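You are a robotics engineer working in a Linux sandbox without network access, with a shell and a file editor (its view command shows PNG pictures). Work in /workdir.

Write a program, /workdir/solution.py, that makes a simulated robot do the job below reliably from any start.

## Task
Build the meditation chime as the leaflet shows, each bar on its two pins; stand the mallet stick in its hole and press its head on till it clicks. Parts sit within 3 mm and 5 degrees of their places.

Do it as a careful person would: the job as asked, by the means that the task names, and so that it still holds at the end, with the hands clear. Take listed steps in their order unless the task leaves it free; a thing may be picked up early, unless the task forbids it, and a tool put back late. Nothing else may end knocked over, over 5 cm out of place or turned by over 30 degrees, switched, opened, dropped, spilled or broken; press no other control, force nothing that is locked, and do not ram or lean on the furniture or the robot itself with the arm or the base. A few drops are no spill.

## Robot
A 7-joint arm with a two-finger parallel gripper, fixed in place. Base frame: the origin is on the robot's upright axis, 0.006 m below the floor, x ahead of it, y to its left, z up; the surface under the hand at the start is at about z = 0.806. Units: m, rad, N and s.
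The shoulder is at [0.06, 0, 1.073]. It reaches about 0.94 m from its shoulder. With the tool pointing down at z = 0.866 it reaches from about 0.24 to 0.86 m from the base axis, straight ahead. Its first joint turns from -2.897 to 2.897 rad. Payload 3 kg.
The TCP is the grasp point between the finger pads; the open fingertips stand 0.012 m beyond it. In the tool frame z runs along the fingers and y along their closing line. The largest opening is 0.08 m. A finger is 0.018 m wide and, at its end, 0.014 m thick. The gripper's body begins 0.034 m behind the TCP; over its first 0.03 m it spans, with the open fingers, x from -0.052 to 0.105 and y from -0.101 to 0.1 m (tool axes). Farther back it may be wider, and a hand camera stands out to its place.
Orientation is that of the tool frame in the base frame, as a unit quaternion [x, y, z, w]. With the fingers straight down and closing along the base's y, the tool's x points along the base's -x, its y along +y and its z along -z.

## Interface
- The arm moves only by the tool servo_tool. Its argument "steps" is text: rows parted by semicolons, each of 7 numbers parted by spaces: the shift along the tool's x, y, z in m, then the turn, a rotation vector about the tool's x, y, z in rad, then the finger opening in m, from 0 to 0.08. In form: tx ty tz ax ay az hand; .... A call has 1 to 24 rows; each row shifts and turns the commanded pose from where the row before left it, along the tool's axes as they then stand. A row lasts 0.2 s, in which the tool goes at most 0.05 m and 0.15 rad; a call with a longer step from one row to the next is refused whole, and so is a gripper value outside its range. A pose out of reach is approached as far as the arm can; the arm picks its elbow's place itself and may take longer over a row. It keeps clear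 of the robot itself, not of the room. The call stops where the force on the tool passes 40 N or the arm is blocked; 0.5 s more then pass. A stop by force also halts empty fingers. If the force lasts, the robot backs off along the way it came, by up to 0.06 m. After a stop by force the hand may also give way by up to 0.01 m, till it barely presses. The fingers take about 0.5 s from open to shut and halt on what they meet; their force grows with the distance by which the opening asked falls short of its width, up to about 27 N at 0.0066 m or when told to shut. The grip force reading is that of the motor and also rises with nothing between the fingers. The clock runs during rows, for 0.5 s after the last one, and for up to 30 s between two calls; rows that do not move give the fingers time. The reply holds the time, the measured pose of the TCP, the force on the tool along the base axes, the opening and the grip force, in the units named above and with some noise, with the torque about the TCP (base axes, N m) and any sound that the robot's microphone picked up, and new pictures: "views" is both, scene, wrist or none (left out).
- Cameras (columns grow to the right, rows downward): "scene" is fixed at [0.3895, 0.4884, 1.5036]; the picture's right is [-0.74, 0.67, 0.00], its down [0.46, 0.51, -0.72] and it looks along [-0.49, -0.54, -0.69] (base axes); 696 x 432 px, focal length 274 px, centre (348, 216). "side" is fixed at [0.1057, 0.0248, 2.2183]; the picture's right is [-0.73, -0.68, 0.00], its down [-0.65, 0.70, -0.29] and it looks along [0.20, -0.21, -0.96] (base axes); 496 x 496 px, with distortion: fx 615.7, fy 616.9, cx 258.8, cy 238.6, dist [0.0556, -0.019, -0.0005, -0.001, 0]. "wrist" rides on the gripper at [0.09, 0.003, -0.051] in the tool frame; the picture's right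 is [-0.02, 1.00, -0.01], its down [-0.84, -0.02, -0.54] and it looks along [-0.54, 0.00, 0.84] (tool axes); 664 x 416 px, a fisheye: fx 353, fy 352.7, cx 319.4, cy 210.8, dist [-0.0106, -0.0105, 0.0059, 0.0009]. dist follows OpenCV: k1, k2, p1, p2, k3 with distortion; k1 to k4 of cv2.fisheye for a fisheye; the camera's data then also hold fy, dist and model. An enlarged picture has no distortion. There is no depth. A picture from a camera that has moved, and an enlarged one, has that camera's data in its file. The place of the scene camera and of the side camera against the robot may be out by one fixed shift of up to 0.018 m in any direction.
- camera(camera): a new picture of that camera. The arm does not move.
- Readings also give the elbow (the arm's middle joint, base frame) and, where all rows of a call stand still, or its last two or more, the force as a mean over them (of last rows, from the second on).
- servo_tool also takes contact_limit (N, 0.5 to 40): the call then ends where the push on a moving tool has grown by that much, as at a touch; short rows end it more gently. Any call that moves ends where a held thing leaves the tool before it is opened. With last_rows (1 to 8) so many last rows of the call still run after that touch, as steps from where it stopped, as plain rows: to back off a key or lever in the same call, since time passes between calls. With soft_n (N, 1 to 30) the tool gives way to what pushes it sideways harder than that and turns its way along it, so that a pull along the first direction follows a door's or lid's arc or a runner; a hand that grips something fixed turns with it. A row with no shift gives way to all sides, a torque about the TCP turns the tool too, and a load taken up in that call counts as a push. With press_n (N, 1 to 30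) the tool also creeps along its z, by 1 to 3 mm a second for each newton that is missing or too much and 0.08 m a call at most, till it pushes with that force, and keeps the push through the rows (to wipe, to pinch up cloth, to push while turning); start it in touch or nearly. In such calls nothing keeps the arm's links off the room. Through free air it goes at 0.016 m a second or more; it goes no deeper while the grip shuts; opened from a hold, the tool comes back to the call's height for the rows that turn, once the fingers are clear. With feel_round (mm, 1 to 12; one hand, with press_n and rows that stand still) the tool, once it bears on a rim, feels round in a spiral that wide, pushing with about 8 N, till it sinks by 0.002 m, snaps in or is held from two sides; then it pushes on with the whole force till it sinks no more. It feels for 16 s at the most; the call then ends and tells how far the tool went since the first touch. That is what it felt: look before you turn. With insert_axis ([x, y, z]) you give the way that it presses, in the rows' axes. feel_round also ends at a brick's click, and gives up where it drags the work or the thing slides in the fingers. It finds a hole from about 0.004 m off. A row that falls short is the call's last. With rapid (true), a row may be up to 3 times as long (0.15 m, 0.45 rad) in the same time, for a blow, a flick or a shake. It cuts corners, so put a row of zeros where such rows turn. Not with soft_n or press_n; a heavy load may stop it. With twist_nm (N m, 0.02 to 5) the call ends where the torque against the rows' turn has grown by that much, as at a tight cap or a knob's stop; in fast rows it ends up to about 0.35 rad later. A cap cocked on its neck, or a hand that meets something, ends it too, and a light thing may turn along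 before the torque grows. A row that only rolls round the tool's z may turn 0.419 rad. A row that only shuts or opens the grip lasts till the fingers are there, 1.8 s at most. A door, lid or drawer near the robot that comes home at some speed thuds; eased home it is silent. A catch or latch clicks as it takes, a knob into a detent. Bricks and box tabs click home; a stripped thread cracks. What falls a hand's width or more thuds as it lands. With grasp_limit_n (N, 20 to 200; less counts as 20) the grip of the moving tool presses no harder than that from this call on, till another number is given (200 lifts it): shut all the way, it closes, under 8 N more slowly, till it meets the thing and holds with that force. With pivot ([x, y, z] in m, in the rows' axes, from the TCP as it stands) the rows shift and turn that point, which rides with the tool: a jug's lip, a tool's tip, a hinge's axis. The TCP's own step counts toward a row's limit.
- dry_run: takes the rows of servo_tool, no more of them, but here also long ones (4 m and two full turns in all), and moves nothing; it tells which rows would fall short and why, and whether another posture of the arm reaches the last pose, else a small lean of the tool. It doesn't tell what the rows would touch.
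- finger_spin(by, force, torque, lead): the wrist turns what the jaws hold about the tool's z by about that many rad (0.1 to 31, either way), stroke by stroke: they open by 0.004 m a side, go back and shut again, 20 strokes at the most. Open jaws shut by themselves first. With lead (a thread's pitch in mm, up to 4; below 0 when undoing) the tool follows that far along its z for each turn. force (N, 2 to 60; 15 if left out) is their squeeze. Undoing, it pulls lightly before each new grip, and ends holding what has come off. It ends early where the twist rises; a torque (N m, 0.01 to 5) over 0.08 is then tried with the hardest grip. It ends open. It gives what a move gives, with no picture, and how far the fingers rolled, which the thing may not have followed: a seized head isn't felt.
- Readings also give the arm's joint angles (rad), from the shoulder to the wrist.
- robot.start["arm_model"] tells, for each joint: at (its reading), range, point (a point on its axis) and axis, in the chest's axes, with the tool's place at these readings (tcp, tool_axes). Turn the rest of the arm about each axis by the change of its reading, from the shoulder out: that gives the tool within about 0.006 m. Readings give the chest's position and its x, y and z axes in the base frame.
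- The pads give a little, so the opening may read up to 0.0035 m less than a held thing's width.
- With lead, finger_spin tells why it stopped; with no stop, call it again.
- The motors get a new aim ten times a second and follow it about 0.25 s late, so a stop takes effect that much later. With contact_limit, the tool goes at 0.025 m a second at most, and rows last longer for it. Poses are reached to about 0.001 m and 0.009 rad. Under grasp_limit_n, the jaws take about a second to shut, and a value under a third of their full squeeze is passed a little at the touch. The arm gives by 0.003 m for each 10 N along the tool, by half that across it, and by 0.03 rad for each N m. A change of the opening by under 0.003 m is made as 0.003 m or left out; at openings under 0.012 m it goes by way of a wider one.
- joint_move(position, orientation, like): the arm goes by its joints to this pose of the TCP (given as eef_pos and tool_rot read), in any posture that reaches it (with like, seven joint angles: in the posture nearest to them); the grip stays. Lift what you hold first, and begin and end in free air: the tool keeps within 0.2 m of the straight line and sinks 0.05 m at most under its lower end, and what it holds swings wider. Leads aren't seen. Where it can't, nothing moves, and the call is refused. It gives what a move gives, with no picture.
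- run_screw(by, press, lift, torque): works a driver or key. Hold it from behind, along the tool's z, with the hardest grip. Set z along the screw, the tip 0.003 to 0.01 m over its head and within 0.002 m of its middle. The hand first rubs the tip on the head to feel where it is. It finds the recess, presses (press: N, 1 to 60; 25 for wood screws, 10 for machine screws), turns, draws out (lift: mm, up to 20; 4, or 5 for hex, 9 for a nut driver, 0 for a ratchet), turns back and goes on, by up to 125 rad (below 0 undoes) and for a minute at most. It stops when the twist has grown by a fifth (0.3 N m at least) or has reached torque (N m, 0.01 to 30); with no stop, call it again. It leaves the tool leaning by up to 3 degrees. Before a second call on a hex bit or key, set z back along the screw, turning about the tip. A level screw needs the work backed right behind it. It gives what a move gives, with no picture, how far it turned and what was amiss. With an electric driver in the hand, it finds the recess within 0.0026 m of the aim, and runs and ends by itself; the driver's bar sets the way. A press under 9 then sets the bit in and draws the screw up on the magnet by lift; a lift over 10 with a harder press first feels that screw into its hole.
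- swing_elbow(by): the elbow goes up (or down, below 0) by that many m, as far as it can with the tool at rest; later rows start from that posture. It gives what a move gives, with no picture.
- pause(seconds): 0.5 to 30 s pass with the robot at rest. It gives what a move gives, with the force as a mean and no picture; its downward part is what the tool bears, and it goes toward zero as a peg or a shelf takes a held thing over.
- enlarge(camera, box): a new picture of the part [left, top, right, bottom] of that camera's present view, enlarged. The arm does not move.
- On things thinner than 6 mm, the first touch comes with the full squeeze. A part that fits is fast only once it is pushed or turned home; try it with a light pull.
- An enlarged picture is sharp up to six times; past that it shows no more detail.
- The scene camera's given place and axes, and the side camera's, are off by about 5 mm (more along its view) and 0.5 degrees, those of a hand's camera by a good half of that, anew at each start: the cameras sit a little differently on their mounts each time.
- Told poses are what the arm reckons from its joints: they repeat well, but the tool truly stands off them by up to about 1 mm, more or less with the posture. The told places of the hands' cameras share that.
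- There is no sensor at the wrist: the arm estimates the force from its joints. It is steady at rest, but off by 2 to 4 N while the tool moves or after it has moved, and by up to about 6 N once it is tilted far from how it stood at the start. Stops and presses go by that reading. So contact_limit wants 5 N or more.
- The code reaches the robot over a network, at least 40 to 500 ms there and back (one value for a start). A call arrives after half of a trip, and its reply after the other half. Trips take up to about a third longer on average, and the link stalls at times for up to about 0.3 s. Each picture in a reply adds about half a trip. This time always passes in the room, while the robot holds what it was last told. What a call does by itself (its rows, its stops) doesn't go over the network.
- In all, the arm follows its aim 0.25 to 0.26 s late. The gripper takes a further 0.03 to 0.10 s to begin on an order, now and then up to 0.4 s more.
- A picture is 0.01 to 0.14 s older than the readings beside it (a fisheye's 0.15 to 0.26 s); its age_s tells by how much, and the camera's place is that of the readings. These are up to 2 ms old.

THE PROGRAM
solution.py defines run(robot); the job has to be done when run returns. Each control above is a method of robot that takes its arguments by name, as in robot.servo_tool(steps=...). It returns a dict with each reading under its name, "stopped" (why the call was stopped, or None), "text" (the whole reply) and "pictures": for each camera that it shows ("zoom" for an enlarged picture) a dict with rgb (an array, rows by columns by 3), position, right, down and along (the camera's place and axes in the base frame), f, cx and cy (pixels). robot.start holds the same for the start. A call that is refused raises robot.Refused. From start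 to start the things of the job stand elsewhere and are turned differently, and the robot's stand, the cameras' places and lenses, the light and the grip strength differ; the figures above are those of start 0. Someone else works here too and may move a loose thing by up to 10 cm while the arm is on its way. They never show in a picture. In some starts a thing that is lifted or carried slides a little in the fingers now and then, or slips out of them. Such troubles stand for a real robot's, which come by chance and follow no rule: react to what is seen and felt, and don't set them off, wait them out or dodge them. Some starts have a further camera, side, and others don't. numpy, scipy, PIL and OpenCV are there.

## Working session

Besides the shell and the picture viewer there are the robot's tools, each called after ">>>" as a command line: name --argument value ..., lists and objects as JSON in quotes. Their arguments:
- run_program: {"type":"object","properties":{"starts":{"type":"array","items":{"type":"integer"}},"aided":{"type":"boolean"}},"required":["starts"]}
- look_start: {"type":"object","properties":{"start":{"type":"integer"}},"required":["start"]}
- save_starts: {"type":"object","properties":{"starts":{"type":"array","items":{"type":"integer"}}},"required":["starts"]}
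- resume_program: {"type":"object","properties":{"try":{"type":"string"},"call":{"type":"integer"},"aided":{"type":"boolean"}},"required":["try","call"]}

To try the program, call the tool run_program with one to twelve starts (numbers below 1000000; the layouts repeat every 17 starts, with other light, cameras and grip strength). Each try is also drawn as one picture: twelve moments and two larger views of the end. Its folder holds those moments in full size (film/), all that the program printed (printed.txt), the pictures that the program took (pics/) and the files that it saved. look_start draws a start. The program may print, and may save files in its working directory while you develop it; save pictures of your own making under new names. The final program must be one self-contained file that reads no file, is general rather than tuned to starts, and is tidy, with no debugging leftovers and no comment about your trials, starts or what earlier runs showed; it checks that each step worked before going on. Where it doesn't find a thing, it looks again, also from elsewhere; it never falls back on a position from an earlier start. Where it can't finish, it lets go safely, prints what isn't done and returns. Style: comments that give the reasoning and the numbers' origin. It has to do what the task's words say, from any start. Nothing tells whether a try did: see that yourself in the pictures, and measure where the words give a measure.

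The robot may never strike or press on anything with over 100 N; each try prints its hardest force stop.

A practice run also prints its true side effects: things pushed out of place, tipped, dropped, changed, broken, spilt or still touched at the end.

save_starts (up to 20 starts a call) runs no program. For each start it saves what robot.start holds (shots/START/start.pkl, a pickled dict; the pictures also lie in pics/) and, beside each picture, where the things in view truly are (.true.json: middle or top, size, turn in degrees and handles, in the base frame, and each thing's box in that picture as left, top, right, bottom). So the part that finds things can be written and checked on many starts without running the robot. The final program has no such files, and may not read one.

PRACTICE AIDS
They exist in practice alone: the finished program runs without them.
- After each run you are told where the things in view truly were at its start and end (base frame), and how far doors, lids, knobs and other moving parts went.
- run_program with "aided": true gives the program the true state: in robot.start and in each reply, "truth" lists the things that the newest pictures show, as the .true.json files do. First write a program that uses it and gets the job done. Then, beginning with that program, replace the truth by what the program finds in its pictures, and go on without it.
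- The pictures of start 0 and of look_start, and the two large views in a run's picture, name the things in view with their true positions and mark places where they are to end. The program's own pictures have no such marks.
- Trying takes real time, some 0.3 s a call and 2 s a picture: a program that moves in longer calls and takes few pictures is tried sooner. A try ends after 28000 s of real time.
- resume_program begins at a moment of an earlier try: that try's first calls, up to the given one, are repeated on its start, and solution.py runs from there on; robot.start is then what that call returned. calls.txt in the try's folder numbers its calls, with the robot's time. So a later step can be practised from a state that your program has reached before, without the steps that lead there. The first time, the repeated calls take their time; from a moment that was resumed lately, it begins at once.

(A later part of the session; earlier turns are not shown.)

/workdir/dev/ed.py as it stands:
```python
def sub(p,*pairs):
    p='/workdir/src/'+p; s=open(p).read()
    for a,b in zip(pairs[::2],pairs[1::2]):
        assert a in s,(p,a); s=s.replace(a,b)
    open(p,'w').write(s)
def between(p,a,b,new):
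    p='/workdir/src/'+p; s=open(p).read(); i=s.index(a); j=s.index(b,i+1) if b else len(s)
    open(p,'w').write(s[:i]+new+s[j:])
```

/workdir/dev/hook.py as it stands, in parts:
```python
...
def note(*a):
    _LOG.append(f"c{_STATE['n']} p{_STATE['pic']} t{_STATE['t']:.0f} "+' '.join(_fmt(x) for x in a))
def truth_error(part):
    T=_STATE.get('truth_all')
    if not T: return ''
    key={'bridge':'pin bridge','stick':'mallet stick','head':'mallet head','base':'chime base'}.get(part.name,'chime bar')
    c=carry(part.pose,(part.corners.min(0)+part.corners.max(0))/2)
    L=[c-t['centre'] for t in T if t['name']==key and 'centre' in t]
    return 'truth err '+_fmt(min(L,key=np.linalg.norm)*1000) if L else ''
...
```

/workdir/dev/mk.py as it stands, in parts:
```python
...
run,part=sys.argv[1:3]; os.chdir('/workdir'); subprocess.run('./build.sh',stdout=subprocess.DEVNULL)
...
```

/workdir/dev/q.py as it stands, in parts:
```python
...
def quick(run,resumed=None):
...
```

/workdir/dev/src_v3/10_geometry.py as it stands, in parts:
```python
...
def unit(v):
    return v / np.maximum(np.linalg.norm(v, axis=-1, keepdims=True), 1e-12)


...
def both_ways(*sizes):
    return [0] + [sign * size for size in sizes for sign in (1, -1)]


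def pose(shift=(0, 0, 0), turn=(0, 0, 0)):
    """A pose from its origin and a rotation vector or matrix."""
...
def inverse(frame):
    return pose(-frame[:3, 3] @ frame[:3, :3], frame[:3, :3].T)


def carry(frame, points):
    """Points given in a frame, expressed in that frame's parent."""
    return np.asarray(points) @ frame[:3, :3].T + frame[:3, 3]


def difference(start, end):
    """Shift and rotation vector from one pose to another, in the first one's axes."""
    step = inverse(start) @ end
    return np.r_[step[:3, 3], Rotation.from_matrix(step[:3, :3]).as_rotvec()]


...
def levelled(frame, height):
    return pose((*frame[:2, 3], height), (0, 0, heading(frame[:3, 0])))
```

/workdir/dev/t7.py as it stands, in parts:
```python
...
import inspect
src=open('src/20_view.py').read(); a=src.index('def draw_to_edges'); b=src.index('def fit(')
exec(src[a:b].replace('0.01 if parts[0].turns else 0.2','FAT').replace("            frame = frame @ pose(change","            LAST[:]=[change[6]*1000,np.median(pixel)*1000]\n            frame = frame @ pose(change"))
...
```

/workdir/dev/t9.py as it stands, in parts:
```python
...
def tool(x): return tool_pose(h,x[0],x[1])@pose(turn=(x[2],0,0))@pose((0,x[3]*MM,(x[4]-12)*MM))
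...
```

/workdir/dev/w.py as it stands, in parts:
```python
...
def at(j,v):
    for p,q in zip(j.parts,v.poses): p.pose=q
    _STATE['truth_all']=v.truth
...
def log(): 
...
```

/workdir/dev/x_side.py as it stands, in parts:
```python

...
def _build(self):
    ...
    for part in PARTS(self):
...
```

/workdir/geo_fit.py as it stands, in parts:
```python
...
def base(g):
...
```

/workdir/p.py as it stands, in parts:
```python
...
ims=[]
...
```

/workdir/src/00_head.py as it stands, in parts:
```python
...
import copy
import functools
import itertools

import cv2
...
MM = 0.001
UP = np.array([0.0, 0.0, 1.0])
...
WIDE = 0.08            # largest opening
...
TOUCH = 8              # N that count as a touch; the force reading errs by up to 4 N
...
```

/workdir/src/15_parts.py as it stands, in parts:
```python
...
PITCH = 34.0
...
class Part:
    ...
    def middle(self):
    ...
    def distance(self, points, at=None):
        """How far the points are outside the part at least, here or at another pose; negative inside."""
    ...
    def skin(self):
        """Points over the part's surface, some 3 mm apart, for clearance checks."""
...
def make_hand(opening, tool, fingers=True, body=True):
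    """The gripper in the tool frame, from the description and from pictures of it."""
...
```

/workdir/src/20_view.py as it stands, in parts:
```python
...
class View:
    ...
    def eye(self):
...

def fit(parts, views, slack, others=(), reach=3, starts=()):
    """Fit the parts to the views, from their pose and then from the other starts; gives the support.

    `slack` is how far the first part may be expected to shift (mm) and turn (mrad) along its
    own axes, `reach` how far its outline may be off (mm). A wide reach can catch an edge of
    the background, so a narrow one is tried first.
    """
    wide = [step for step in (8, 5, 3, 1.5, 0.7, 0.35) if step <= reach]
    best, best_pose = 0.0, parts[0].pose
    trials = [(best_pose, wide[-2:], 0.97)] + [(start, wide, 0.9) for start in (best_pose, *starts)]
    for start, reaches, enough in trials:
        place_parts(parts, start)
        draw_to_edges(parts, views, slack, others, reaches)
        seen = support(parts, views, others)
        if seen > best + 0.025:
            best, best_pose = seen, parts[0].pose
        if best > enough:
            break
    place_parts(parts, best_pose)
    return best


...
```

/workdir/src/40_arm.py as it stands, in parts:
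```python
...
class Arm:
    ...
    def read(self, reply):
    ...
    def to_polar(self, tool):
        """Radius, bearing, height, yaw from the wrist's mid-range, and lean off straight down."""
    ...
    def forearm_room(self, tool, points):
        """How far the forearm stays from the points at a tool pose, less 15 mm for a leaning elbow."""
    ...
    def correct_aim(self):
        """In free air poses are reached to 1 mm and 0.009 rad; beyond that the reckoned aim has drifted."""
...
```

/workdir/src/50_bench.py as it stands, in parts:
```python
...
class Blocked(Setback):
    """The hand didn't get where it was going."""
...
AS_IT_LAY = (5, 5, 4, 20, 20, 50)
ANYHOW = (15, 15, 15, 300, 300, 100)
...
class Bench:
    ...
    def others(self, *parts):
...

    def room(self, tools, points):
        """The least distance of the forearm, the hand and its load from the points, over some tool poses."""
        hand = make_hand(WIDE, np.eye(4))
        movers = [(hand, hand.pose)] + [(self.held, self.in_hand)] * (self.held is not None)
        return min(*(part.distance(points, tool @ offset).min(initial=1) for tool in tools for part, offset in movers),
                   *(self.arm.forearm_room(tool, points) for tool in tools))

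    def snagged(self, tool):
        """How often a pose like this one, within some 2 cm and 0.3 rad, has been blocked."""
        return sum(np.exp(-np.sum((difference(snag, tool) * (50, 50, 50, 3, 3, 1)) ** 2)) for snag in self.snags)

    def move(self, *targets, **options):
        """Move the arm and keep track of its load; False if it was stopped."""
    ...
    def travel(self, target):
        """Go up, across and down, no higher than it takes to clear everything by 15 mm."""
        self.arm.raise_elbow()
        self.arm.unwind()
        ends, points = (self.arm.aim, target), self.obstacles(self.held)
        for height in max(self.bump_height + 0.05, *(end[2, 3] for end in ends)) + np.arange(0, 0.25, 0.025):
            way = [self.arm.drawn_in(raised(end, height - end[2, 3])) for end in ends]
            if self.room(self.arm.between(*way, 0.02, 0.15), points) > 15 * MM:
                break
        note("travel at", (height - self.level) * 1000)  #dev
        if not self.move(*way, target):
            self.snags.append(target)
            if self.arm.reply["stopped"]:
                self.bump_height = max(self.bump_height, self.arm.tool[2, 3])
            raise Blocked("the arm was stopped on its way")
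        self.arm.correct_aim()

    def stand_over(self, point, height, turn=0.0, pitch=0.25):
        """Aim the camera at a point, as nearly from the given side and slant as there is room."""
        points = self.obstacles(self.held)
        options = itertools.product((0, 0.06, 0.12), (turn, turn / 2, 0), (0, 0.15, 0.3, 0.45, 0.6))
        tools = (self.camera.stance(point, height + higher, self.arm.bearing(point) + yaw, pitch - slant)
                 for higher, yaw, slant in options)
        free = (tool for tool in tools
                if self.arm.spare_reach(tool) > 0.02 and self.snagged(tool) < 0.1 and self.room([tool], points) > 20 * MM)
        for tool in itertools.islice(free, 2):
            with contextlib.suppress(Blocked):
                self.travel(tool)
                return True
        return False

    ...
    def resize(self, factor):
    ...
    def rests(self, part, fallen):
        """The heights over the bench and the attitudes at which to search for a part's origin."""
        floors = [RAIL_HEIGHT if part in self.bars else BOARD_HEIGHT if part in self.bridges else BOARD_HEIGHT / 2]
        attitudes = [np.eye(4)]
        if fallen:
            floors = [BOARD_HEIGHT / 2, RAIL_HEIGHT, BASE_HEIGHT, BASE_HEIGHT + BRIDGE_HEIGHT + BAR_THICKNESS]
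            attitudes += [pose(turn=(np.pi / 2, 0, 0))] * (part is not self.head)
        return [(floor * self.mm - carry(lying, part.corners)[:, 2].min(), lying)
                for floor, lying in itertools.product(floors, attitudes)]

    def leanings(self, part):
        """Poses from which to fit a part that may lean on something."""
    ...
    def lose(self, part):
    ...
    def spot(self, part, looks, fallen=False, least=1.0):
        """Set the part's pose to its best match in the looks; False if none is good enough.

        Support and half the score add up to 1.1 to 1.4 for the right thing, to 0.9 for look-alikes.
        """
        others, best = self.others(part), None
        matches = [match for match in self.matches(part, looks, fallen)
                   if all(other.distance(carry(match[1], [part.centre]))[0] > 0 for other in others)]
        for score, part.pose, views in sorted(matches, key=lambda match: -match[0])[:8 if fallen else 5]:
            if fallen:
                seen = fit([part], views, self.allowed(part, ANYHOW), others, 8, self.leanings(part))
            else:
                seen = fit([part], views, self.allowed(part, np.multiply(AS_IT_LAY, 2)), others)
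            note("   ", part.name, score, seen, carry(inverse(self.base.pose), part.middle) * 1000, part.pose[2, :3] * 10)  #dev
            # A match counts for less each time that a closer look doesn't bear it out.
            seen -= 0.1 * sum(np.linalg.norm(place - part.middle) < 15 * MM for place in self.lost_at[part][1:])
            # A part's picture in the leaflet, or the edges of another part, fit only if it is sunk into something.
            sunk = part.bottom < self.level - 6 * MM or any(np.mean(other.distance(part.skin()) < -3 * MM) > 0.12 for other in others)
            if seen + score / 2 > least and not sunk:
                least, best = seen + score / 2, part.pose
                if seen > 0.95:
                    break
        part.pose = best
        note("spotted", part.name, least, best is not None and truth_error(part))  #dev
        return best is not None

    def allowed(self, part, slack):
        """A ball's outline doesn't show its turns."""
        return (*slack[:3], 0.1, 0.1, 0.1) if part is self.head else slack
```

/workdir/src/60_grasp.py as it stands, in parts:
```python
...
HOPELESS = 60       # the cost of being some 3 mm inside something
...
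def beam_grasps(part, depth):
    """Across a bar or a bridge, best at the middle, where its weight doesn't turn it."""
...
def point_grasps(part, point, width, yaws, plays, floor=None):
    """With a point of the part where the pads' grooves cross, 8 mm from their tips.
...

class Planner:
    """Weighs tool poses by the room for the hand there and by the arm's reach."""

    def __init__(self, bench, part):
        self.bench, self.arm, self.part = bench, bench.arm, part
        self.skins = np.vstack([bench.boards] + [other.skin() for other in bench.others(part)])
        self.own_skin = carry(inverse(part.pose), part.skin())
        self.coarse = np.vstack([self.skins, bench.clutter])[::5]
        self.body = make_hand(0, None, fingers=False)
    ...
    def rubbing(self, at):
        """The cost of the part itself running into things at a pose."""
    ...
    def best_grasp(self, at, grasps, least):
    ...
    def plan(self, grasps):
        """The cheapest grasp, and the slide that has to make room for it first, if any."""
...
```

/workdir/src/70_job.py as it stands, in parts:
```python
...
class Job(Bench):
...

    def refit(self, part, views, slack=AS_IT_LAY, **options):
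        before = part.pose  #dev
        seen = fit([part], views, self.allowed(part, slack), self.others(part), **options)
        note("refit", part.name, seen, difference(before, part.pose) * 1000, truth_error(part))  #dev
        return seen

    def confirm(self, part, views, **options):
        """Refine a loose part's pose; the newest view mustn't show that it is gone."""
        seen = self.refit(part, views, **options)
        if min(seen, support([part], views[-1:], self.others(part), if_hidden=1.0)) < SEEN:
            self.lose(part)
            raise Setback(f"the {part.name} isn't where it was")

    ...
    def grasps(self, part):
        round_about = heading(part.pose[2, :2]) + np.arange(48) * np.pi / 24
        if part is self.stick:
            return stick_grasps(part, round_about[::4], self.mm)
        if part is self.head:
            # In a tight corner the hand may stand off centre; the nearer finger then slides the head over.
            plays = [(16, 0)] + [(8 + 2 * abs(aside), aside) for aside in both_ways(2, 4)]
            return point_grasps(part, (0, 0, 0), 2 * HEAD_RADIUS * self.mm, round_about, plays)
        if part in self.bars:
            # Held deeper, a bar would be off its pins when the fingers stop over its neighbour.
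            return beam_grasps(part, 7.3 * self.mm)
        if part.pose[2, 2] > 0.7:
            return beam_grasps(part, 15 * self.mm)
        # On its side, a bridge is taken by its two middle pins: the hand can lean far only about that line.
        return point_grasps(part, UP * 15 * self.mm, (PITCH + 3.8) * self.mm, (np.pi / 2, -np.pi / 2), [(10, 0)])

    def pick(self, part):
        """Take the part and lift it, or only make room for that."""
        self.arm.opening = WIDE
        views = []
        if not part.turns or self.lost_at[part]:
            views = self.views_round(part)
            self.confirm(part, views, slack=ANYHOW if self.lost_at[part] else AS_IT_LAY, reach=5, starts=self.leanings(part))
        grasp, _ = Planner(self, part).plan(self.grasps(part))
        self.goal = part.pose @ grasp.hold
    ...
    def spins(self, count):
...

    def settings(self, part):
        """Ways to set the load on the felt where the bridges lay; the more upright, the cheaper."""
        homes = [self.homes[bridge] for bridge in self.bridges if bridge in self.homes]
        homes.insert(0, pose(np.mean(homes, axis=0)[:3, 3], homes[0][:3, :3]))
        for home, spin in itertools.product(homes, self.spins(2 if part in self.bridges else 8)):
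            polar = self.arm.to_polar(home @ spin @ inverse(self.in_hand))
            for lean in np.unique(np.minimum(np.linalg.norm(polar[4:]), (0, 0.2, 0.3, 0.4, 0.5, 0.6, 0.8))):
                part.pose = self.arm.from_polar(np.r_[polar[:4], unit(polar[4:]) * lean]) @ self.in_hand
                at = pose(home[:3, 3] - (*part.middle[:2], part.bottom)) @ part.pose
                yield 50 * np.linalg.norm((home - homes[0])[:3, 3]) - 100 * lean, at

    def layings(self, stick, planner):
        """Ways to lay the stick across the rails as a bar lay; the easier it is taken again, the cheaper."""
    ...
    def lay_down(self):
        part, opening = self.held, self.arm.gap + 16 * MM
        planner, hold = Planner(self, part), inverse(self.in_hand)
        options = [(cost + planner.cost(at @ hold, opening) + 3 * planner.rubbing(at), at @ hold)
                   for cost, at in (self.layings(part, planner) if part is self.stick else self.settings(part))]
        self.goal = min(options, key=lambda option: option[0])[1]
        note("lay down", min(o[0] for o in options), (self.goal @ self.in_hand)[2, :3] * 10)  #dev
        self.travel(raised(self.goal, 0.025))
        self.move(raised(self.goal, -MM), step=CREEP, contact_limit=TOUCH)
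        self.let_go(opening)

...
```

```bash
cd /workdir && ./P 025_start14 2 31 | grep -E "  bridge|plan|at grasp|move ended|gripped|refit|spotted.*err" | cut -c1-120 | head -36; python3 p.py 025_start14 3 0.6 4 7 8 13 15 16
```

```text
p2 refit bridge 0.99 [-0.3 0.0 0.3 -23.4 1.1 0.1] T[-0.3 -0.6 -0.1]
p2 at grasp [1.0 -0.3 -1.5 3.9 1.3 -1.6] [0.1 0.4 0.7] 33.80
p2 gripped 16.60 17.34 31.20 [-0.9 -1.0 0.6]
p5     bridge 0.49 0.94 [-0.8 94.5 -27.2] [-0.3 10.0 -0.2]
p5     bridge 0.45 0.87 [-33.2 90.8 -28.5] [-0.3 10.0 0.0]
p5     bridge 0.44 0.88 [32.1 98.9 -26.4] [-0.0 10.0 0.3]
p5     bridge 0.41 1.00 [-33.8 153.0 -19.8] [-0.1 2.0 -9.8]
p5     bridge 0.40 0.99 [-34.6 154.3 -22.8] [-0.1 9.3 -3.7]
p7 refit bridge 0.98 [-0.6 -3.2 0.7 229.3 -2.8 -4.4] T[8.4 0.6 -17.2]
p7 plan 165.32 55.60 [-0.1 11.4 8.3] [0.0 -55.8 13.0] -57.23 46.31
p8 refit bridge 0.69 [-0.5 0.7 0.4 4.8 8.7 3.5] T[9.2 0.1 -16.8]
p11     bridge 0.57 0.96 [-0.3 93.3 -24.6] [-0.0 10.0 -0.2]
p13 refit bridge 0.86 [-0.8 -1.8 1.4 -51.9 -3.5 -3.0] T[-0.3 -1.1 -1.1]
p13 plan 136.51 37.60 [-0.0 4.8 15.9] [0.0 -53.4 -20.8] -58.99 46.31
p14 refit bridge 0.81 [0.1 1.3 -0.5 5.6 3.8 4.5] T[-0.8 -0.9 0.2]
p14 plan 106.72 34.60 [-0.0 5.7 16.3] [0.0 -51.1 -26.0] -58.74 46.31
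p15 refit bridge 0.83 [-0.1 0.2 0.1 0.7 0.6 0.6] T[-0.7 -1.1 0.3]
p15 move ended row 18: touch [-0.5 0.4 -6.7 -1.1 -8.7 -1.5] [-1.3 -0.1 0.1]
p15 at grasp [-0.5 0.4 -6.7 -1.1 -8.7 -1.5] [-1.3 -0.1 0.1] 46.80
p17 refit bridge 0.87 [-0.3 -1.5 0.1 14.0 -2.7 -1.0] T[-0.6 -1.3 -1.1]
p17 plan 125.54 37.60 [-0.0 5.9 15.9] [-0.0 -53.4 -20.8] 121.18 46.31
p18 refit bridge 0.78 [0.7 -0.5 0.4 3.4 2.7 3.4] T[-0.3 -0.6 -1.7]
p18 plan 131.78 37.60 [0.0 6.1 15.9] [-0.0 -53.4 -20.8] 121.31 46.31
p19 refit bridge 0.77 [-0.1 1.4 0.1 -38.7 -0.4 0.7] T[-0.2 -0.7 -0.3]
p19 move ended row 17: touch [-1.2 -0.0 -5.0 6.2 1.1 -0.6] [-2.2 0.0 -0.7]
p19 at grasp [-1.3 -0.1 -5.0 0.3 3.5 1.3] [-2.2 0.0 -0.7] 46.80
p21 refit bridge 0.83 [-0.5 -0.7 -0.2 29.2 -4.4 -6.9] T[-0.3 -1.2 -1.0]
p21 plan 137.73 58.60 [-0.0 5.4 13.1] [-0.0 -54.2 18.5] 121.05 46.31
p22 refit bridge 0.77 [0.3 0.2 -0.3 -23.5 2.6 3.8] T[-0.6 -0.8 -0.8]
p22 plan 135.01 37.60 [-0.0 4.9 15.9] [0.0 -53.4 -20.8] -58.84 46.31
p23 refit bridge 0.80 [-0.1 0.6 -0.1 -2.4 0.2 0.4] T[-0.7 -1.0 -0.2]
p23 move ended row 15: touch [-0.1 -0.1 -7.0 -9.9 -6.3 0.4] [-0.7 1.1 0.8]
p23 at grasp [0.1 0.0 -6.9 1.6 -0.4 -0.5] [-0.7 1.1 0.8] 46.80
p25 refit bridge 0.87 [0.1 -0.9 0.7 16.9 -4.8 -5.9] T[-0.0 -0.8 -1.0]
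p25 plan 138.65 55.60 [-0.0 4.5 13.5] [-0.0 -55.8 13.0] 120.92 46.31
p26 refit bridge 0.74 [0.2 0.0 -0.4 -8.7 4.2 5.5] T[-0.5 -0.6 -1.0]
```

View /workdir/v/a.png

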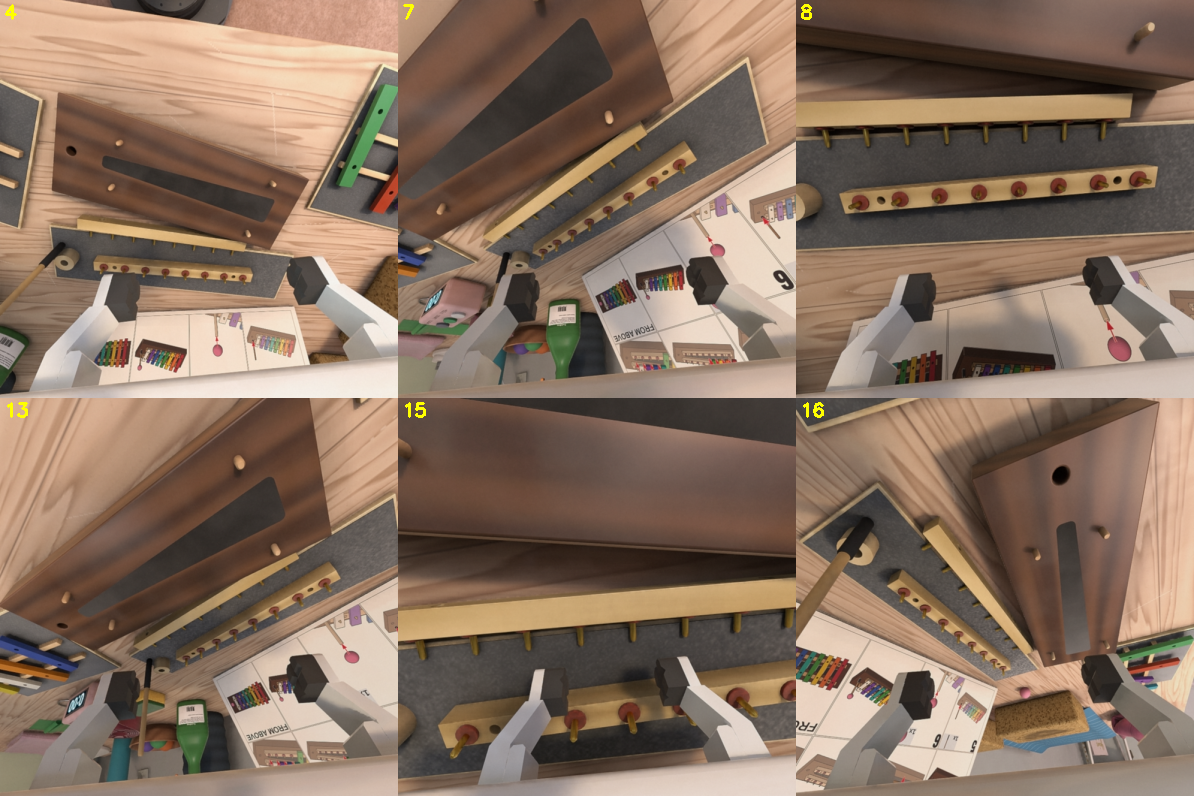

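```bash
cd /workdir && sed -n 40,66p src/15_parts.py; python3 - <<'E'
import sys; sys.path.insert(0,'dev')
from ed import *
sub('00_head.py','import functools\n','import functools\nimport heapq\n')
sub('70_job.py','''        # On its side, a bridge is taken by its two middle pins: the hand can lean far only about that line.
        return point_grasps(part, UP * 15 * self.mm, (PITCH + 3.8) * self.mm, (np.pi / 2, -np.pi / 2), [(10, 0)])
''','''        # A bridge on its side is righted by its two middle pins: the hand can lean far only about that line.
        # Where there is no room for that, it is first moved as it lies.
        by_pins = point_grasps(part, UP * 15 * self.mm, (PITCH + 3.8) * self.mm, (np.pi / 2, -np.pi / 2), [(10, 0)])
        by_body = (grasp._replace(cost=grasp.cost + HOPELESS) for grasp in beam_grasps(part, 9 * self.mm))
        return heapq.merge(by_pins, by_body, key=lambda grasp: grasp.cost)
''',
'''    def settings(self, part):''','''    def settings(self, part, planner):''',
'''                at = pose(home[:3, 3] - (*part.middle[:2], part.bottom)) @ part.pose
                yield 50 * np.linalg.norm((home - homes[0])[:3, 3]) - 100 * lean, at
''','''                part.pose = pose(home[:3, 3] - (*part.middle[:2], part.bottom)) @ part.pose
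                cost = 50 * np.linalg.norm((home - homes[0])[:3, 3])
                if part in self.bridges and part.pose[2, 2] < 0.75:
                    # It will fall back on its side, so what counts is the room to take it by its pins.
                    yield cost + 10 * lean + planner.best_grasp(part.pose, self.grasps(part), 2 * HOPELESS)[0], part.pose
                else:
                    yield cost - 100 * lean, part.pose
''',
'''                   for cost, at in (self.layings(part, planner) if part is self.stick else self.settings(part))]''',
'''                   for cost, at in (self.layings if part is self.stick else self.settings)(part, planner)]''')
sub('50_bench.py','''            # A part's picture in the leaflet, or the edges of another part, fit only if it is sunk into something.
            sunk = part.bottom < self.level - 6 * MM or any(np.mean(other.distance(part.skin()) < -3 * MM) > 0.12 for other in others)
            if seen + score / 2 > least and not sunk:''','''            if seen + score / 2 > least and not self.is_sunk(part):''',
'''    def allowed(self''','''    def is_sunk(self, part):
        """A part fits its picture in the leaflet, or the edges of other parts, only where it can't be."""
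        core = (part.skin() + part.middle) / 2
        return part.bottom < self.level - 6 * MM or any(np.mean(other.distance(core) < 0) > 0.2 for other in self.others(part))

    def allowed(self''')
E
cat > dev/t1.py <<'E'
exec(open('/workdir/dev/q.py').read())
j,view=quick('017_start14','025_start14'); b=j.bridges[0]; j.homes[b]=levelled(b.pose,b.bottom); j.lose(b)
for n in (3,):
    V=[view(n+k) for k in range(3)]; v=V[0]; st=v.eye+v.pose[:3,2]*(j.level-v.eye[2])/v.pose[2,2]
    ok=j.spot(b,[(st,V)],fallen=True); log()
g,s=Planner(j,b).plan(j.grasps(b)); log()
j.held=b; j.in_hand=inverse(g.hold); pl=Planner(j,b)
o=sorted([(round(c+pl.cost(at@g.hold,.034)+3*pl.rubbing(at)),round(c),(carry(inverse(j.base.pose),at[:3,3])*1e3).round().tolist(),(at[:3,2]@j.base.pose[:3,:3]).round(1).tolist()) for c,at in j.settings(b,pl)]); print(*o[:4],sep='\n')
E
time python3 dev/t1.py | cut -c1-120
```

```text
        self.solids, self.marks = ([p * size * MM for p in shapes] for shapes in self.drawing)
        self.planes = [np.unique(ConvexHull(s).equations.round(7), axis=0) for s in self.solids]
        self.corners = np.vstack(self.solids)
        body = self.solids[0] if self.turns else self.corners
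        self.centre, self.extent = (body.min(axis=0) + body.max(axis=0)) / 2, np.ptp(body, axis=0)

    @property
    def place(self):
        return self.pose[:3, 3]

    @property
    def middle(self):
        return carry(self.pose, self.centre)

    @property
    def top(self):
        """The point over its middle that is level with the highest edge there."""
        return self.middle + UP * (abs(self.pose[2, 1:3]) @ self.extent[1:] / 2)

    @property
    def bottom(self):
        return carry(self.pose, self.corners)[:, 2].min()

    def turned(self, turn):
        """Its pose after a turn about its middle."""
        return self.pose @ pose(self.centre, turn) @ pose(-self.centre)

    bridge 0.50 0.93 [-0.8 94.2 -26.9] [-0.3 10.0 -0.2]
    bridge 0.48 0.88 [-33.2 90.8 -28.6] [-0.3 10.0 0.0]
    bridge 0.45 0.88 [32.1 98.9 -26.4] [-0.0 10.0 0.3]
    bridge 0.42 0.93 [-0.8 94.2 -26.8] [-0.3 10.0 -0.2]
    bridge 0.41 0.87 [31.4 100.9 -29.2] [-0.3 10.0 0.9]
    bridge 0.40 1.00 [-35.6 159.2 -22.7] [-0.0 6.8 -7.3]
    bridge 0.35 0.68 [32.2 96.3 -19.0] [-0.3 6.4 -7.7]
    bridge 0.34 0.63 [27.7 68.9 23.2] [-0.9 6.0 -7.9]
spotted bridge 1.18 
plan 84.29 66.21 [-1.8 11.9 -8.5] [8.6 -56.7 -0.0] 29.65 31.00
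(23, 23, [19.0, 104.0, 4.0], [0.3, -0.8, 0.5])
(23, 23, [19.0, 104.0, 4.0], [0.3, -0.8, 0.5])
(26, 26, [19.0, 103.0, 4.0], [0.3, -0.9, 0.4])
(26, 26, [19.0, 103.0, 4.0], [0.3, -0.9, 0.4])
real	0m29.798s
user	0m29.835s
sys	0m0.083s
```

```bash
cd /workdir && python3 - <<'E'
import sys; sys.path.insert(0,'dev')
from ed import *
between('70_job.py','''        for home, spin in itertools.product(homes, self.spins(2 if''','''    def layings''','''        for home, spin in itertools.product(homes, self.spins(2 if part in self.bridges else 8)):
            upright = home @ spin
            # What the hand doesn't lean, the part does; a long one may only roll.
            needed = self.arm.to_polar(upright @ inverse(self.in_hand))[4:]
            axis = unit(upright[:3, 0] * (needed @ upright[:3, 0]) if part.turns else needed)
            for lean in np.unique(np.minimum(needed @ axis, (0, 0.2, 0.3, 0.4, 0.5, 0.6, 0.8))):
                part.pose = pose(turn=axis * (lean - needed @ axis)) @ upright
                part.pose = pose(home[:3, 3] - (*part.middle[:2], part.bottom)) @ part.pose
                cost = 50 * np.linalg.norm((home - homes[0])[:3, 3])
                if part in self.bridges and part.pose[2, 2] < 0.75:
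                    # It will fall back on its side, so what counts is the room to take it by its pins.
                    cost += 200 * lean + planner.best_grasp(part.pose, self.grasps(part), 2 * HOPELESS)[0]
                yield cost - 100 * lean, part.pose

''')
E
time python3 dev/t1.py | cut -c1-120 | tail -5; python3 dev/mk.py 017_start14 bridge x_side.py 'PARTS=lambda s:[s.bridges[0]]*2+[s.bridges[1]]*2'
```

```text
plan 84.29 66.21 [-1.8 11.9 -8.5] [8.6 -56.7 -0.0] 29.65 31.00
(56, 38, [15.0, 119.0, -20.0], [-0.2, 1.0, 0.0])
(56, 38, [15.0, 119.0, -20.0], [-0.2, 1.0, 0.0])
(83, 82, [18.0, 103.0, -17.0], [0.2, -1.0, 0.2])
(83, 82, [18.0, 103.0, -17.0], [0.2, -1.0, 0.2])
call 52
real	0m35.157s
user	0m36.162s
sys	0m0.082s
```

>>> resume_program --try "017_start14" --call 52 --aided true

```text
start 14: the program ran to its end; ended at 751 s after 229 calls; force stops 0; side effects: none; picture: runs/026_start14/film.png
truly, at the start (base frame, m): chime base middle [0.511, 0.171, 0.815], turned -96.0 degrees; pin bridge middle [0.62, 0.143, 0.815], turned 95.0 degrees; pin bridge middle [0.666, 0.189, 0.815], turned 95.0 degrees; chime bar middle [0.422, 0.471, 0.811], turned 88.0 degrees; chime bar middle [0.518, -0.146, 0.811], turned -79.0 degrees; chime bar middle [0.484, -0.242, 0.811], turned 82.0 degrees; chime bar middle [0.405, 0.392, 0.811], turned -86.0 degrees; chime bar middle [0.433, 0.601, 0.811], turned -96.0 degrees; chime bar middle [0.519, -0.084, 0.811], turned 87.0 degrees; chime bar middle [0.438, 0.527, 0.811], turned -117.0 degrees; chime bar middle [0.519, -0.201, 0.811], turned 95.0 degrees; mallet stick middle [0.658, 0.005, 0.871], turned 8.0 degrees; mallet head middle [0.672, 0.487, 0.803], turned -44.0 degrees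; bar board middle [0.423, 0.5, 0.799], turned -92.0 degrees
truly, at the end (base frame, m): chime base middle [0.511, 0.171, 0.815], turned -96.0 degrees; pin bridge middle [0.609, 0.144, 0.807], turned 97.0 degrees; pin bridge middle [0.669, 0.191, 0.815], turned 96.0 degrees; chime bar middle [0.422, 0.471, 0.811], turned 88.0 degrees; chime bar middle [0.518, -0.146, 0.811], turned -79.0 degrees; chime bar middle [0.484, -0.242, 0.811], turned 82.0 degrees; chime bar middle [0.405, 0.392, 0.811], turned -86.0 degrees; chime bar middle [0.433, 0.601, 0.811], turned -96.0 degrees; chime bar middle [0.519, -0.084, 0.811], turned 87.0 degrees; chime bar middle [0.438, 0.527, 0.811], turned -117.0 degrees; chime bar middle [0.519, -0.201, 0.811], turned 95.0 degrees; mallet stick middle [0.596, -0.03, 0.803], turned -69.0 degrees; mallet head middle [0.672, 0.487, 0.803], turned -44.0 degrees; bridge board middle [0.676, 0.191, 0.805], turned -85.0 degrees; chime leaflet middle [0.866, 0.257, 0.924], turned -77.0 degrees; add key middle [0.687, -0.165, 0.85], slid to -0.0 (shut 0.0, open 0.002)
truly, parts that move: middle bench drawer slides from 0 (shut) to 360 (open) mm: 0 at the start, 0 to 0 on the way, 0 at the end; add key slides from 0 (shut) to 2 (open) mm: -0 at the start, -0 to -0 on the way, -0 at the end
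The chime is built, and the mallet stands in its hole with its head on.
```

```bash
cd /workdir && ./S 026_start14 | cut -c1-900
```

```text
#026_start14 g11
p2 bridge: bri? bri+ g81 layp9 g35 layp13 !p13:bridge slipped bri? bri+ g107 layp20 g107 layp24 !p28:bridge isn't bri? bri+ !p35:hand's way !p39:hand's way !p43:hand's way !p47:hand's way !p51:hand's way !p55:hand's way p55 FAILED the bridge couldn't be fitted
```

```bash
cd /workdir && ./P 026_start14 6 35 | grep -E "plan|at grasp|move ended|gripped|lay down|  >" | cut -c1-120 | head -30; python3 p.py 026_start14 4 0.45 9 11 13 14 20 22 24 28
```

```text
p7 plan 81.66 63.00 [0.0 12.0 -8.5] [-0.0 -57.3 -0.0] -148.33 25.00
p8 plan 81.32 67.50 [-1.8 11.9 -8.5] [8.6 -56.7 -0.0] -148.26 25.00
p9 at grasp [0.6 0.5 -1.1 -0.4 -0.2 4.9] [1.5 -0.2 2.5] 24.70
p9 gripped 16.40 17.00 31.20 [-0.8 -2.0 2.3]
p9 lay down 40.69 [-0.0 10.0 0.2]
p11 plan 36.98 34.60 [-0.0 6.9 16.1] [0.0 -51.1 -26.0] -54.35 46.31
p12 plan 34.60 34.60 [-0.0 6.8 16.2] [0.0 -51.1 -26.0] -54.35 46.31
p13 at grasp [-0.4 0.1 -1.1 -1.5 0.7 -0.4] [-0.4 1.7 1.6] 46.00
p13 gripped 35.10 36.31 31.70 [-0.4 1.9 1.7]
p13 lay down -58.00 [-0.0 4.8 8.8]
p13   > servo_tool row 19: the held thing left the tool; the commanded pose is now the measured one {} [-1.3, 0.2, 1.1] 
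p13 move ended row 19: the held thing left the tool; the commanded pose is [-0.1 -0.1 1.0 -2.2 -5.5 -6.0] [-1.3 0.2 1.1]
p18 plan 108.39 82.95 [-0.0 7.1 -12.1] [0.0 -51.0 26.0] -148.27 35.08
p19 plan 107.04 82.76 [-0.0 7.2 -12.1] [0.0 -51.1 25.8] -148.07 35.04
p20 at grasp [0.2 1.0 -0.0 3.8 3.7 5.7] [1.2 -1.1 2.6] 35.10
p20 gripped 16.90 17.00 31.00 [0.3 0.5 -0.7]
p20 lay down 93.07 [-0.0 9.8 1.8]
p22 plan 106.18 89.44 [-67.0 10.5 -10.1] [8.6 -56.0 8.7] 28.54 32.33
p23 plan 107.18 82.30 [-65.2 12.0 -5.5] [-0.0 -57.3 -0.0] 29.01 27.00
p24 at grasp [0.7 -0.2 -0.9 3.1 0.2 -4.9] [0.0 -0.8 1.0] 27.30
p24 gripped 16.60 17.00 30.50 [-0.6 -0.9 0.7]
p24 lay down 35.70 [-0.0 10.0 0.0]
p26 plan 122.96 106.94 [30.8 3.6 -12.6] [8.6 -37.5 42.4] -144.89 37.60
p27 plan 126.92 110.72 [29.1 3.4 -12.4] [16.9 -35.6 41.6] -145.13 37.46
p33 plan 85.12 9.87 [32.6 -0.0 -2.4] [-0.0 0.0 -57.3] -142.34 31.34
p34 plan 79.21 9.87 [32.6 -0.0 -2.4] [-0.0 0.0 -57.3] -142.33 31.34
p35 move ended row 23: touch [-0.0 -0.9 -4.4 -1.1 4.6 -4.6] [-2.0 -1.0 0.4]
p35 at grasp [-0.1 -0.1 -5.0 -0.5 0.1 -4.5] [-2.0 -1.0 0.4] 30.90
```

View /workdir/v/a.png

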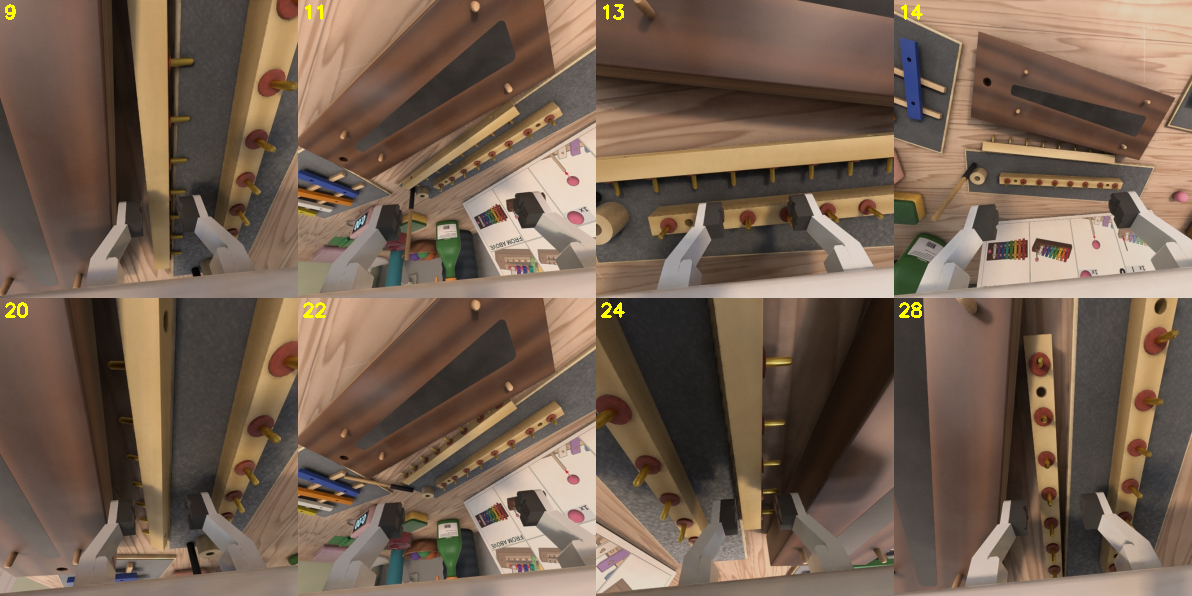

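```bash
cd /workdir && python3 - <<'E'
import sys; sys.path.insert(0,'dev')
from ed import *
between('70_job.py','''        if part.pose[2, 2] > 0.7:
            return beam_grasps''','''    def pick''','''        if part.pose[2, 2] > 0.7:
            return or_else(beam_grasps(part, 15 * self.mm), 25, beam_grasps(part, 9 * self.mm))
        # A bridge on its side is righted by its two middle pins: the hand can lean far only about that line.
        # Where there is no room for that, it is first moved as it lies.
        by_pins = point_grasps(part, UP * 14 * self.mm, (PITCH + 3.8) * self.mm, (np.pi / 2, -np.pi / 2), [(10, 0)])
        return or_else(by_pins, HOPELESS, beam_grasps(part, 9 * self.mm))

''')
sub('60_grasp.py','''class Planner:''','''def or_else(grasps, surcharge, makeshifts):
    makeshifts = (grasp._replace(cost=grasp.cost + surcharge) for grasp in makeshifts)
    return heapq.merge(grasps, makeshifts, key=lambda grasp: grasp.cost)


class Planner:''')
between('70_job.py','''        """Ways to set the load on the felt''','''            upright = home @ spin''','''        """Ways to set the load on the empty base or else where the bridges lay; the more upright, the cheaper."""
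        homes = [self.base.pose]
        if len(self.built) > 1:
            one, other = (self.homes[bridge] for bridge in self.bridges)
            homes = [pose((other - one)[:3, 3] / 2) @ one @ pose((along, 0, 0)) for along in both_ways(0.04)]
        for home, spin in itertools.product(homes, self.spins(part.turns or 8)):
''')
E
python3 dev/mk.py 017_start14 bridge x_side.py 'PARTS=lambda s:[s.bridges[0]]*2+[s.bridges[1]]*2'
```

```text
call 52
```

>>> resume_program --try "017_start14" --call 52 --aided true

```text
start 14: the program ran to its end; ended at 252 s after 67 calls; force stops 15, the hardest at 198 N; side effects: ch bridge is still touched; picture: runs/027_start14/film.png
truly, at the start (base frame, m): chime base middle [0.511, 0.171, 0.815], turned -96.0 degrees; pin bridge middle [0.62, 0.143, 0.815], turned 95.0 degrees; pin bridge middle [0.666, 0.189, 0.815], turned 95.0 degrees; chime bar middle [0.422, 0.471, 0.811], turned 88.0 degrees; chime bar middle [0.518, -0.146, 0.811], turned -79.0 degrees; chime bar middle [0.484, -0.242, 0.811], turned 82.0 degrees; chime bar middle [0.405, 0.392, 0.811], turned -86.0 degrees; chime bar middle [0.433, 0.601, 0.811], turned -96.0 degrees; chime bar middle [0.519, -0.084, 0.811], turned 87.0 degrees; chime bar middle [0.438, 0.527, 0.811], turned -117.0 degrees; chime bar middle [0.519, -0.201, 0.811], turned 95.0 degrees; mallet stick middle [0.658, 0.005, 0.871], turned 8.0 degrees; mallet head middle [0.672, 0.487, 0.803], turned -44.0 degrees; bar board middle [0.423, 0.5, 0.799], turned -92.0 degrees
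truly, at the end (base frame, m): chime base middle [0.523, 0.171, 0.815], turned -96.0 degrees; pin bridge middle [0.507, 0.173, 1.132], turned 85.0 degrees; pin bridge middle [0.666, 0.189, 0.815], turned 95.0 degrees; chime bar middle [0.422, 0.471, 0.811], turned 88.0 degrees; chime bar middle [0.518, -0.146, 0.811], turned -79.0 degrees; chime bar middle [0.484, -0.242, 0.811], turned 82.0 degrees; chime bar middle [0.405, 0.392, 0.811], turned -86.0 degrees; chime bar middle [0.433, 0.601, 0.811], turned -96.0 degrees; chime bar middle [0.519, -0.084, 0.811], turned 87.0 degrees; chime bar middle [0.438, 0.527, 0.811], turned -117.0 degrees; chime bar middle [0.519, -0.201, 0.811], turned 95.0 degrees; mallet stick middle [0.658, 0.005, 0.871], turned 8.0 degrees; mallet head middle [0.672, 0.487, 0.803], turned -44.0 degrees; bridge board middle [0.669, 0.189, 0.805], turned -87.0 degrees; chime leaflet middle [0.866, 0.257, 0.924], turned -77.0 degrees
truly, parts that move: middle bench drawer slides from 0 (shut) to 360 (open) mm: 0 at the start, 0 to 0 on the way, 0 at the end; add key slides from 0 (shut) to 2 (open) mm: -0 at the start, -0 to -0 on the way, -0 at the end
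The chime is built, and the mallet stands in its hole with its head on.
```

```bash
cd /workdir && ./S 027_start14 | cut -c1-900
```

```text
#027_start14 g12
p2 bridge: bri? bri? bri? bri+ g86 layp12 >p12:force on tool passed its limit at 141 N (r !p12:arm was stopped on its way >p12:force on tool passed its limit at 48 N (re layp12 >p12:force on tool passed its limit at 160 N (r !p12:arm was stopped on its way layp12 >p12:force on tool passed its limit at 163 N (r !p12:arm was stopped on its way layp12 >p12:force on tool passed its limit at 178 N (r !p12:arm was stopped on its way >p12:force on tool passed its limit at 46 N (re layp12 >p12:force on tool passed its limit at 168 N (r !p12:arm was stopped on its way layp12 >p12:force on tool passed its limit at 193 N (r !p12:arm was stopped on its way >p12:force on tool passed its limit at 83 N (re layp12 >p12:force on tool passed its limit at 150 N (r !p12:arm was stopped on its way layp12 >p12:force on tool passed its limit at 139 N (r !p12:arm was stopped on its way layp12 >p12:force on tool
```

```bash
cd /workdir && ./P 027_start14 5 12 | grep -E "spotted|plan|refit|at grasp|move ended|gripped|lay down|travel" | cut -c1-150 | head -24; python3 p.py 027_start14 4 0.45 4 10 11 12; ls runs/027_start14/film | head -20; python3 - <<'E'
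import cv2,glob,numpy as np
a=cv2.imread('/workdir/v/a.png'); F=sorted(glob.glob('/workdir/runs/027_start14/film/*'))
b=np.hstack([cv2.resize(cv2.imread(f),(a.shape[1]//2,400)) for f in F[8:10]]); cv2.imwrite('/workdir/v/a.png',np.vstack([a[:,:b.shape[1]],b]))
E
```

```text
p5 spotted bridge 1.25 False
p5 spotted bridge 1.00 False
p5 travel at 224.87
p8 spotted bridge 1.25 False
p8 spotted bridge 1.15 T[-0.9 0.3 -4.3]
p8 travel at 224.87
p9 travel at 158.82
p10 refit bridge 0.84 [-0.9 -8.0 -4.2 1077.0 -16.7 1.1] T[-7.3 -0.8 -9.5]
p10 plan 99.03 69.79 [-0.0 1.6 -18.9] [0.0 -8.6 56.6] 29.57 26.64
p10 travel at 158.82
p11 refit bridge 0.81 [-0.1 -0.2 -0.3 -17.4 3.5 -3.0] T[-7.6 -0.9 -9.2]
p11 plan 86.50 69.79 [-0.0 1.6 -18.9] [0.0 -8.6 56.6] 29.77 26.64
p11 travel at 117.73
p12 refit bridge 0.81 [0.3 0.3 0.5 5.6 0.8 0.4] T[-7.2 -0.6 -9.7]
p12 move ended row 13: touch [0.3 -0.8 -3.7 1.8 1.4 5.0] [-2.2 0.2 0.8]
p12 at grasp [0.3 -0.8 -2.7 1.8 1.4 5.0] [-2.2 0.2 0.8] 27.00
p12 gripped 16.60 17.34 30.70 [-1.7 -0.1 1.1]
p12 lay down 1613.97 [-0.0 9.7 2.4]
p12 travel at 166.81
p12 move ended row 22: the force on the tool passed its limit at 141 N (th [-0.6 -83.0 19.9 0.6 5.0 -2.6] [-2.3 -2.7 -0.3]
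p12 move ended row 1: the force on the tool passed its limit at 48 N (the  [0.4 39.2 -9.5 0.0 0.0 -0.0] [-2.6 -3.2 -2.2]
p12 lay down 1628.38 [-0.0 9.7 2.4]
p12 travel at 202.18
p12 move ended row 8: the force on the tool passed its limit at 160 N (the [0.1 -82.9 20.4 -2.3 -6.1 -2.4] [-1.4 -5.1 1.7]
00_73s.png
01_79s.png
02_91s.png
03_98s.png
04_104s.png
05_139s.png
06_168s.png
07_195s.png
08_206s.png
09_217s.png
10_241s.png
11_252s.png
```

View /workdir/v/a.png

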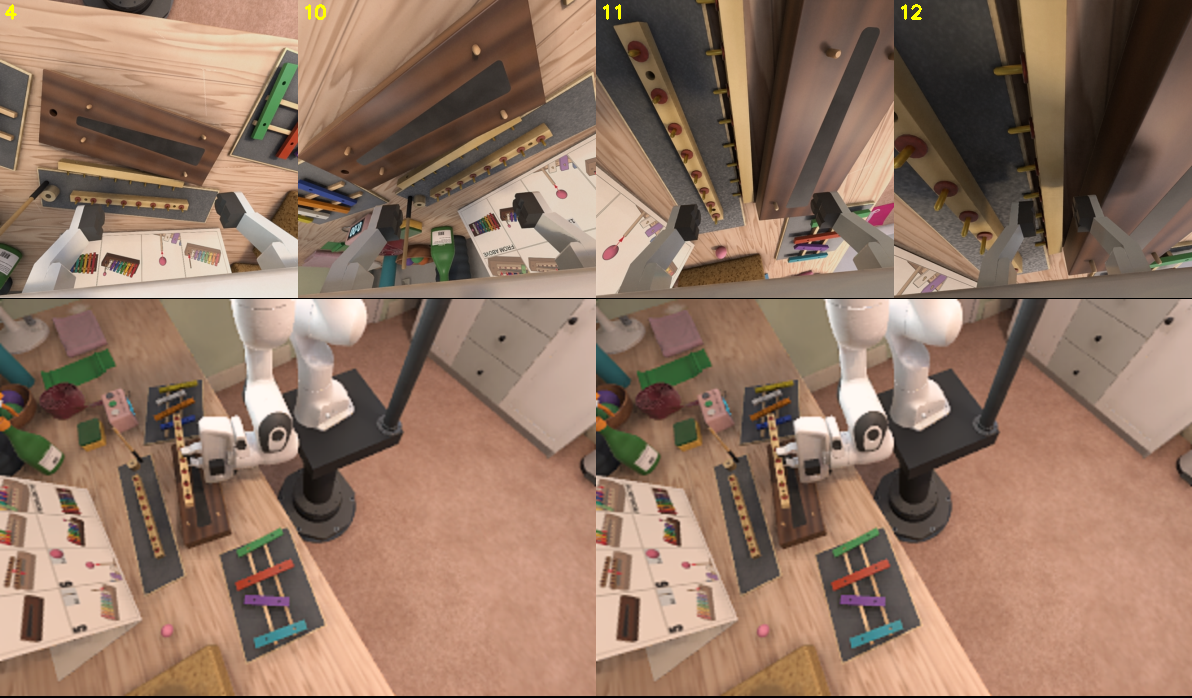

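```bash
cd /workdir && python3 - <<'E'
import sys; sys.path.insert(0,'dev')
from ed import *
sub('20_view.py','''def fit(parts, views, slack, others=(), reach=3, starts=()):''','''def fit(parts, views, slack, others=(), reach=3, starts=(), possible=lambda part: True):''',
'''        if seen > best + 0.025:''','''        if seen > best + 0.025 and possible(parts[0]):''')
between('50_bench.py','''            if fallen:
                seen = fit([part]''','''            note("   ", part.name''','''            if fallen:
                seen = self.refit(part, views, ANYHOW, reach=8, starts=self.leanings(part))
            else:
                seen = self.refit(part, views, np.multiply(AS_IT_LAY, 2))
''')
sub('50_bench.py',' and not self.is_sunk(part):',':')
between('50_bench.py','    def is_sunk(self',None,'''    def can_be(self, part):
        """A part fits its picture in the leaflet, or the edges of other parts, only if it is sunk into something."""
        core = (part.skin() + part.middle) / 2
        sunk = (np.mean(other.distance(core) < 0) > 0.2 for other in self.others(part, self.stick))
        return part.bottom > self.level - 6 * MM and not any(sunk)

    def refit(self, part, views, slack=AS_IT_LAY, **options):
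        before = part.pose  #dev
        if part is self.head:
            slack = (*slack[:3], 0.1, 0.1, 0.1)    # a ball's outline doesn't show its turns
        seen = fit([part], views, slack, self.others(part), possible=self.can_be, **options)
        note("refit", part.name, seen, difference(before, part.pose) * 1000, truth_error(part))  #dev
        return seen


''')
between('70_job.py','    def refit(self','    def confirm(self','')
between('70_job.py','''        for home, spin in itertools.product(homes, self.spins(part.turns or 8)):''','''    def layings''','''        # What the hand doesn't lean, the part does; a long one may only roll.
        fingers = unit(self.in_hand[2, :3] * (not part.turns, 1, 1))
        axis, askew = unit(np.cross(fingers, UP)), np.arccos(-fingers[2])
        leans = np.unique(np.minimum(askew, (0, 0.2, 0.3, 0.4, 0.5, 0.6, 0.8)))
        for home, spin, lean in itertools.product(homes, self.spins(part.turns or 8), leans):
            part.pose = home @ spin @ pose(turn=axis * (lean - askew))
            part.pose = pose(home[:3, 3] - (*part.middle[:2], part.bottom)) @ part.pose
            if part in self.bridges and part.pose[2, 2] < 0.75:
                # It will fall back on its side, so what counts is the room to take it by its pins.
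                yield 100 * lean + planner.best_grasp(part.pose, self.grasps(part), 2 * HOPELESS)[0], part.pose
            else:
                yield -100 * lean, part.pose

''')
between('50_bench.py','''    def room(self''','''    def snagged''','''    def room(self, tools, points):
        """The least distance of the forearm, the hand and its load from the points and the bench, at these poses."""
        hand = make_hand(WIDE, np.eye(4))
        movers = [(hand, hand.pose)] + [(self.held, self.in_hand)] * (self.held is not None)
        placed = [(part, tool @ offset) for tool in tools for part, offset in movers]
        return min(*(part.distance(points, at).min(initial=1) for part, at in placed),
                   *(carry(at, part.corners)[:, 2].min() - self.level for part, at in placed),
                   *(self.arm.forearm_room(tool, points) for tool in tools))

''')
between('50_bench.py','''        if not self.move(*way, target):''','''    def stand_over''','''        # A fast arm strikes hard, so the way down is felt from where there is less room than that.
        down = self.arm.between(way[1], target, 0.015, 0.15)
        clear = list(itertools.takewhile(lambda tool: self.room([tool], points) > 15 * MM, down))
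        arrived = self.move(*way, *clear[-1:])
        if not arrived and self.arm.reply["stopped"]:
            self.bump_height = max(self.bump_height, self.arm.tool[2, 3])
        if arrived and len(clear) < len(down):
            note("felt down", len(down) - len(clear))  #dev
            arrived = self.move(target, step=0.005, contact_limit=TOUCH)
        if not arrived:
            self.snags.append(target)
            raise Blocked("the arm was stopped on its way")
        self.arm.correct_aim()

''')
E
python3 dev/mk.py 017_start14 bridge x_side.py 'PARTS=lambda s:[s.bridges[0]]*2+[s.bridges[1]]*2'
```

```text
call 52
```

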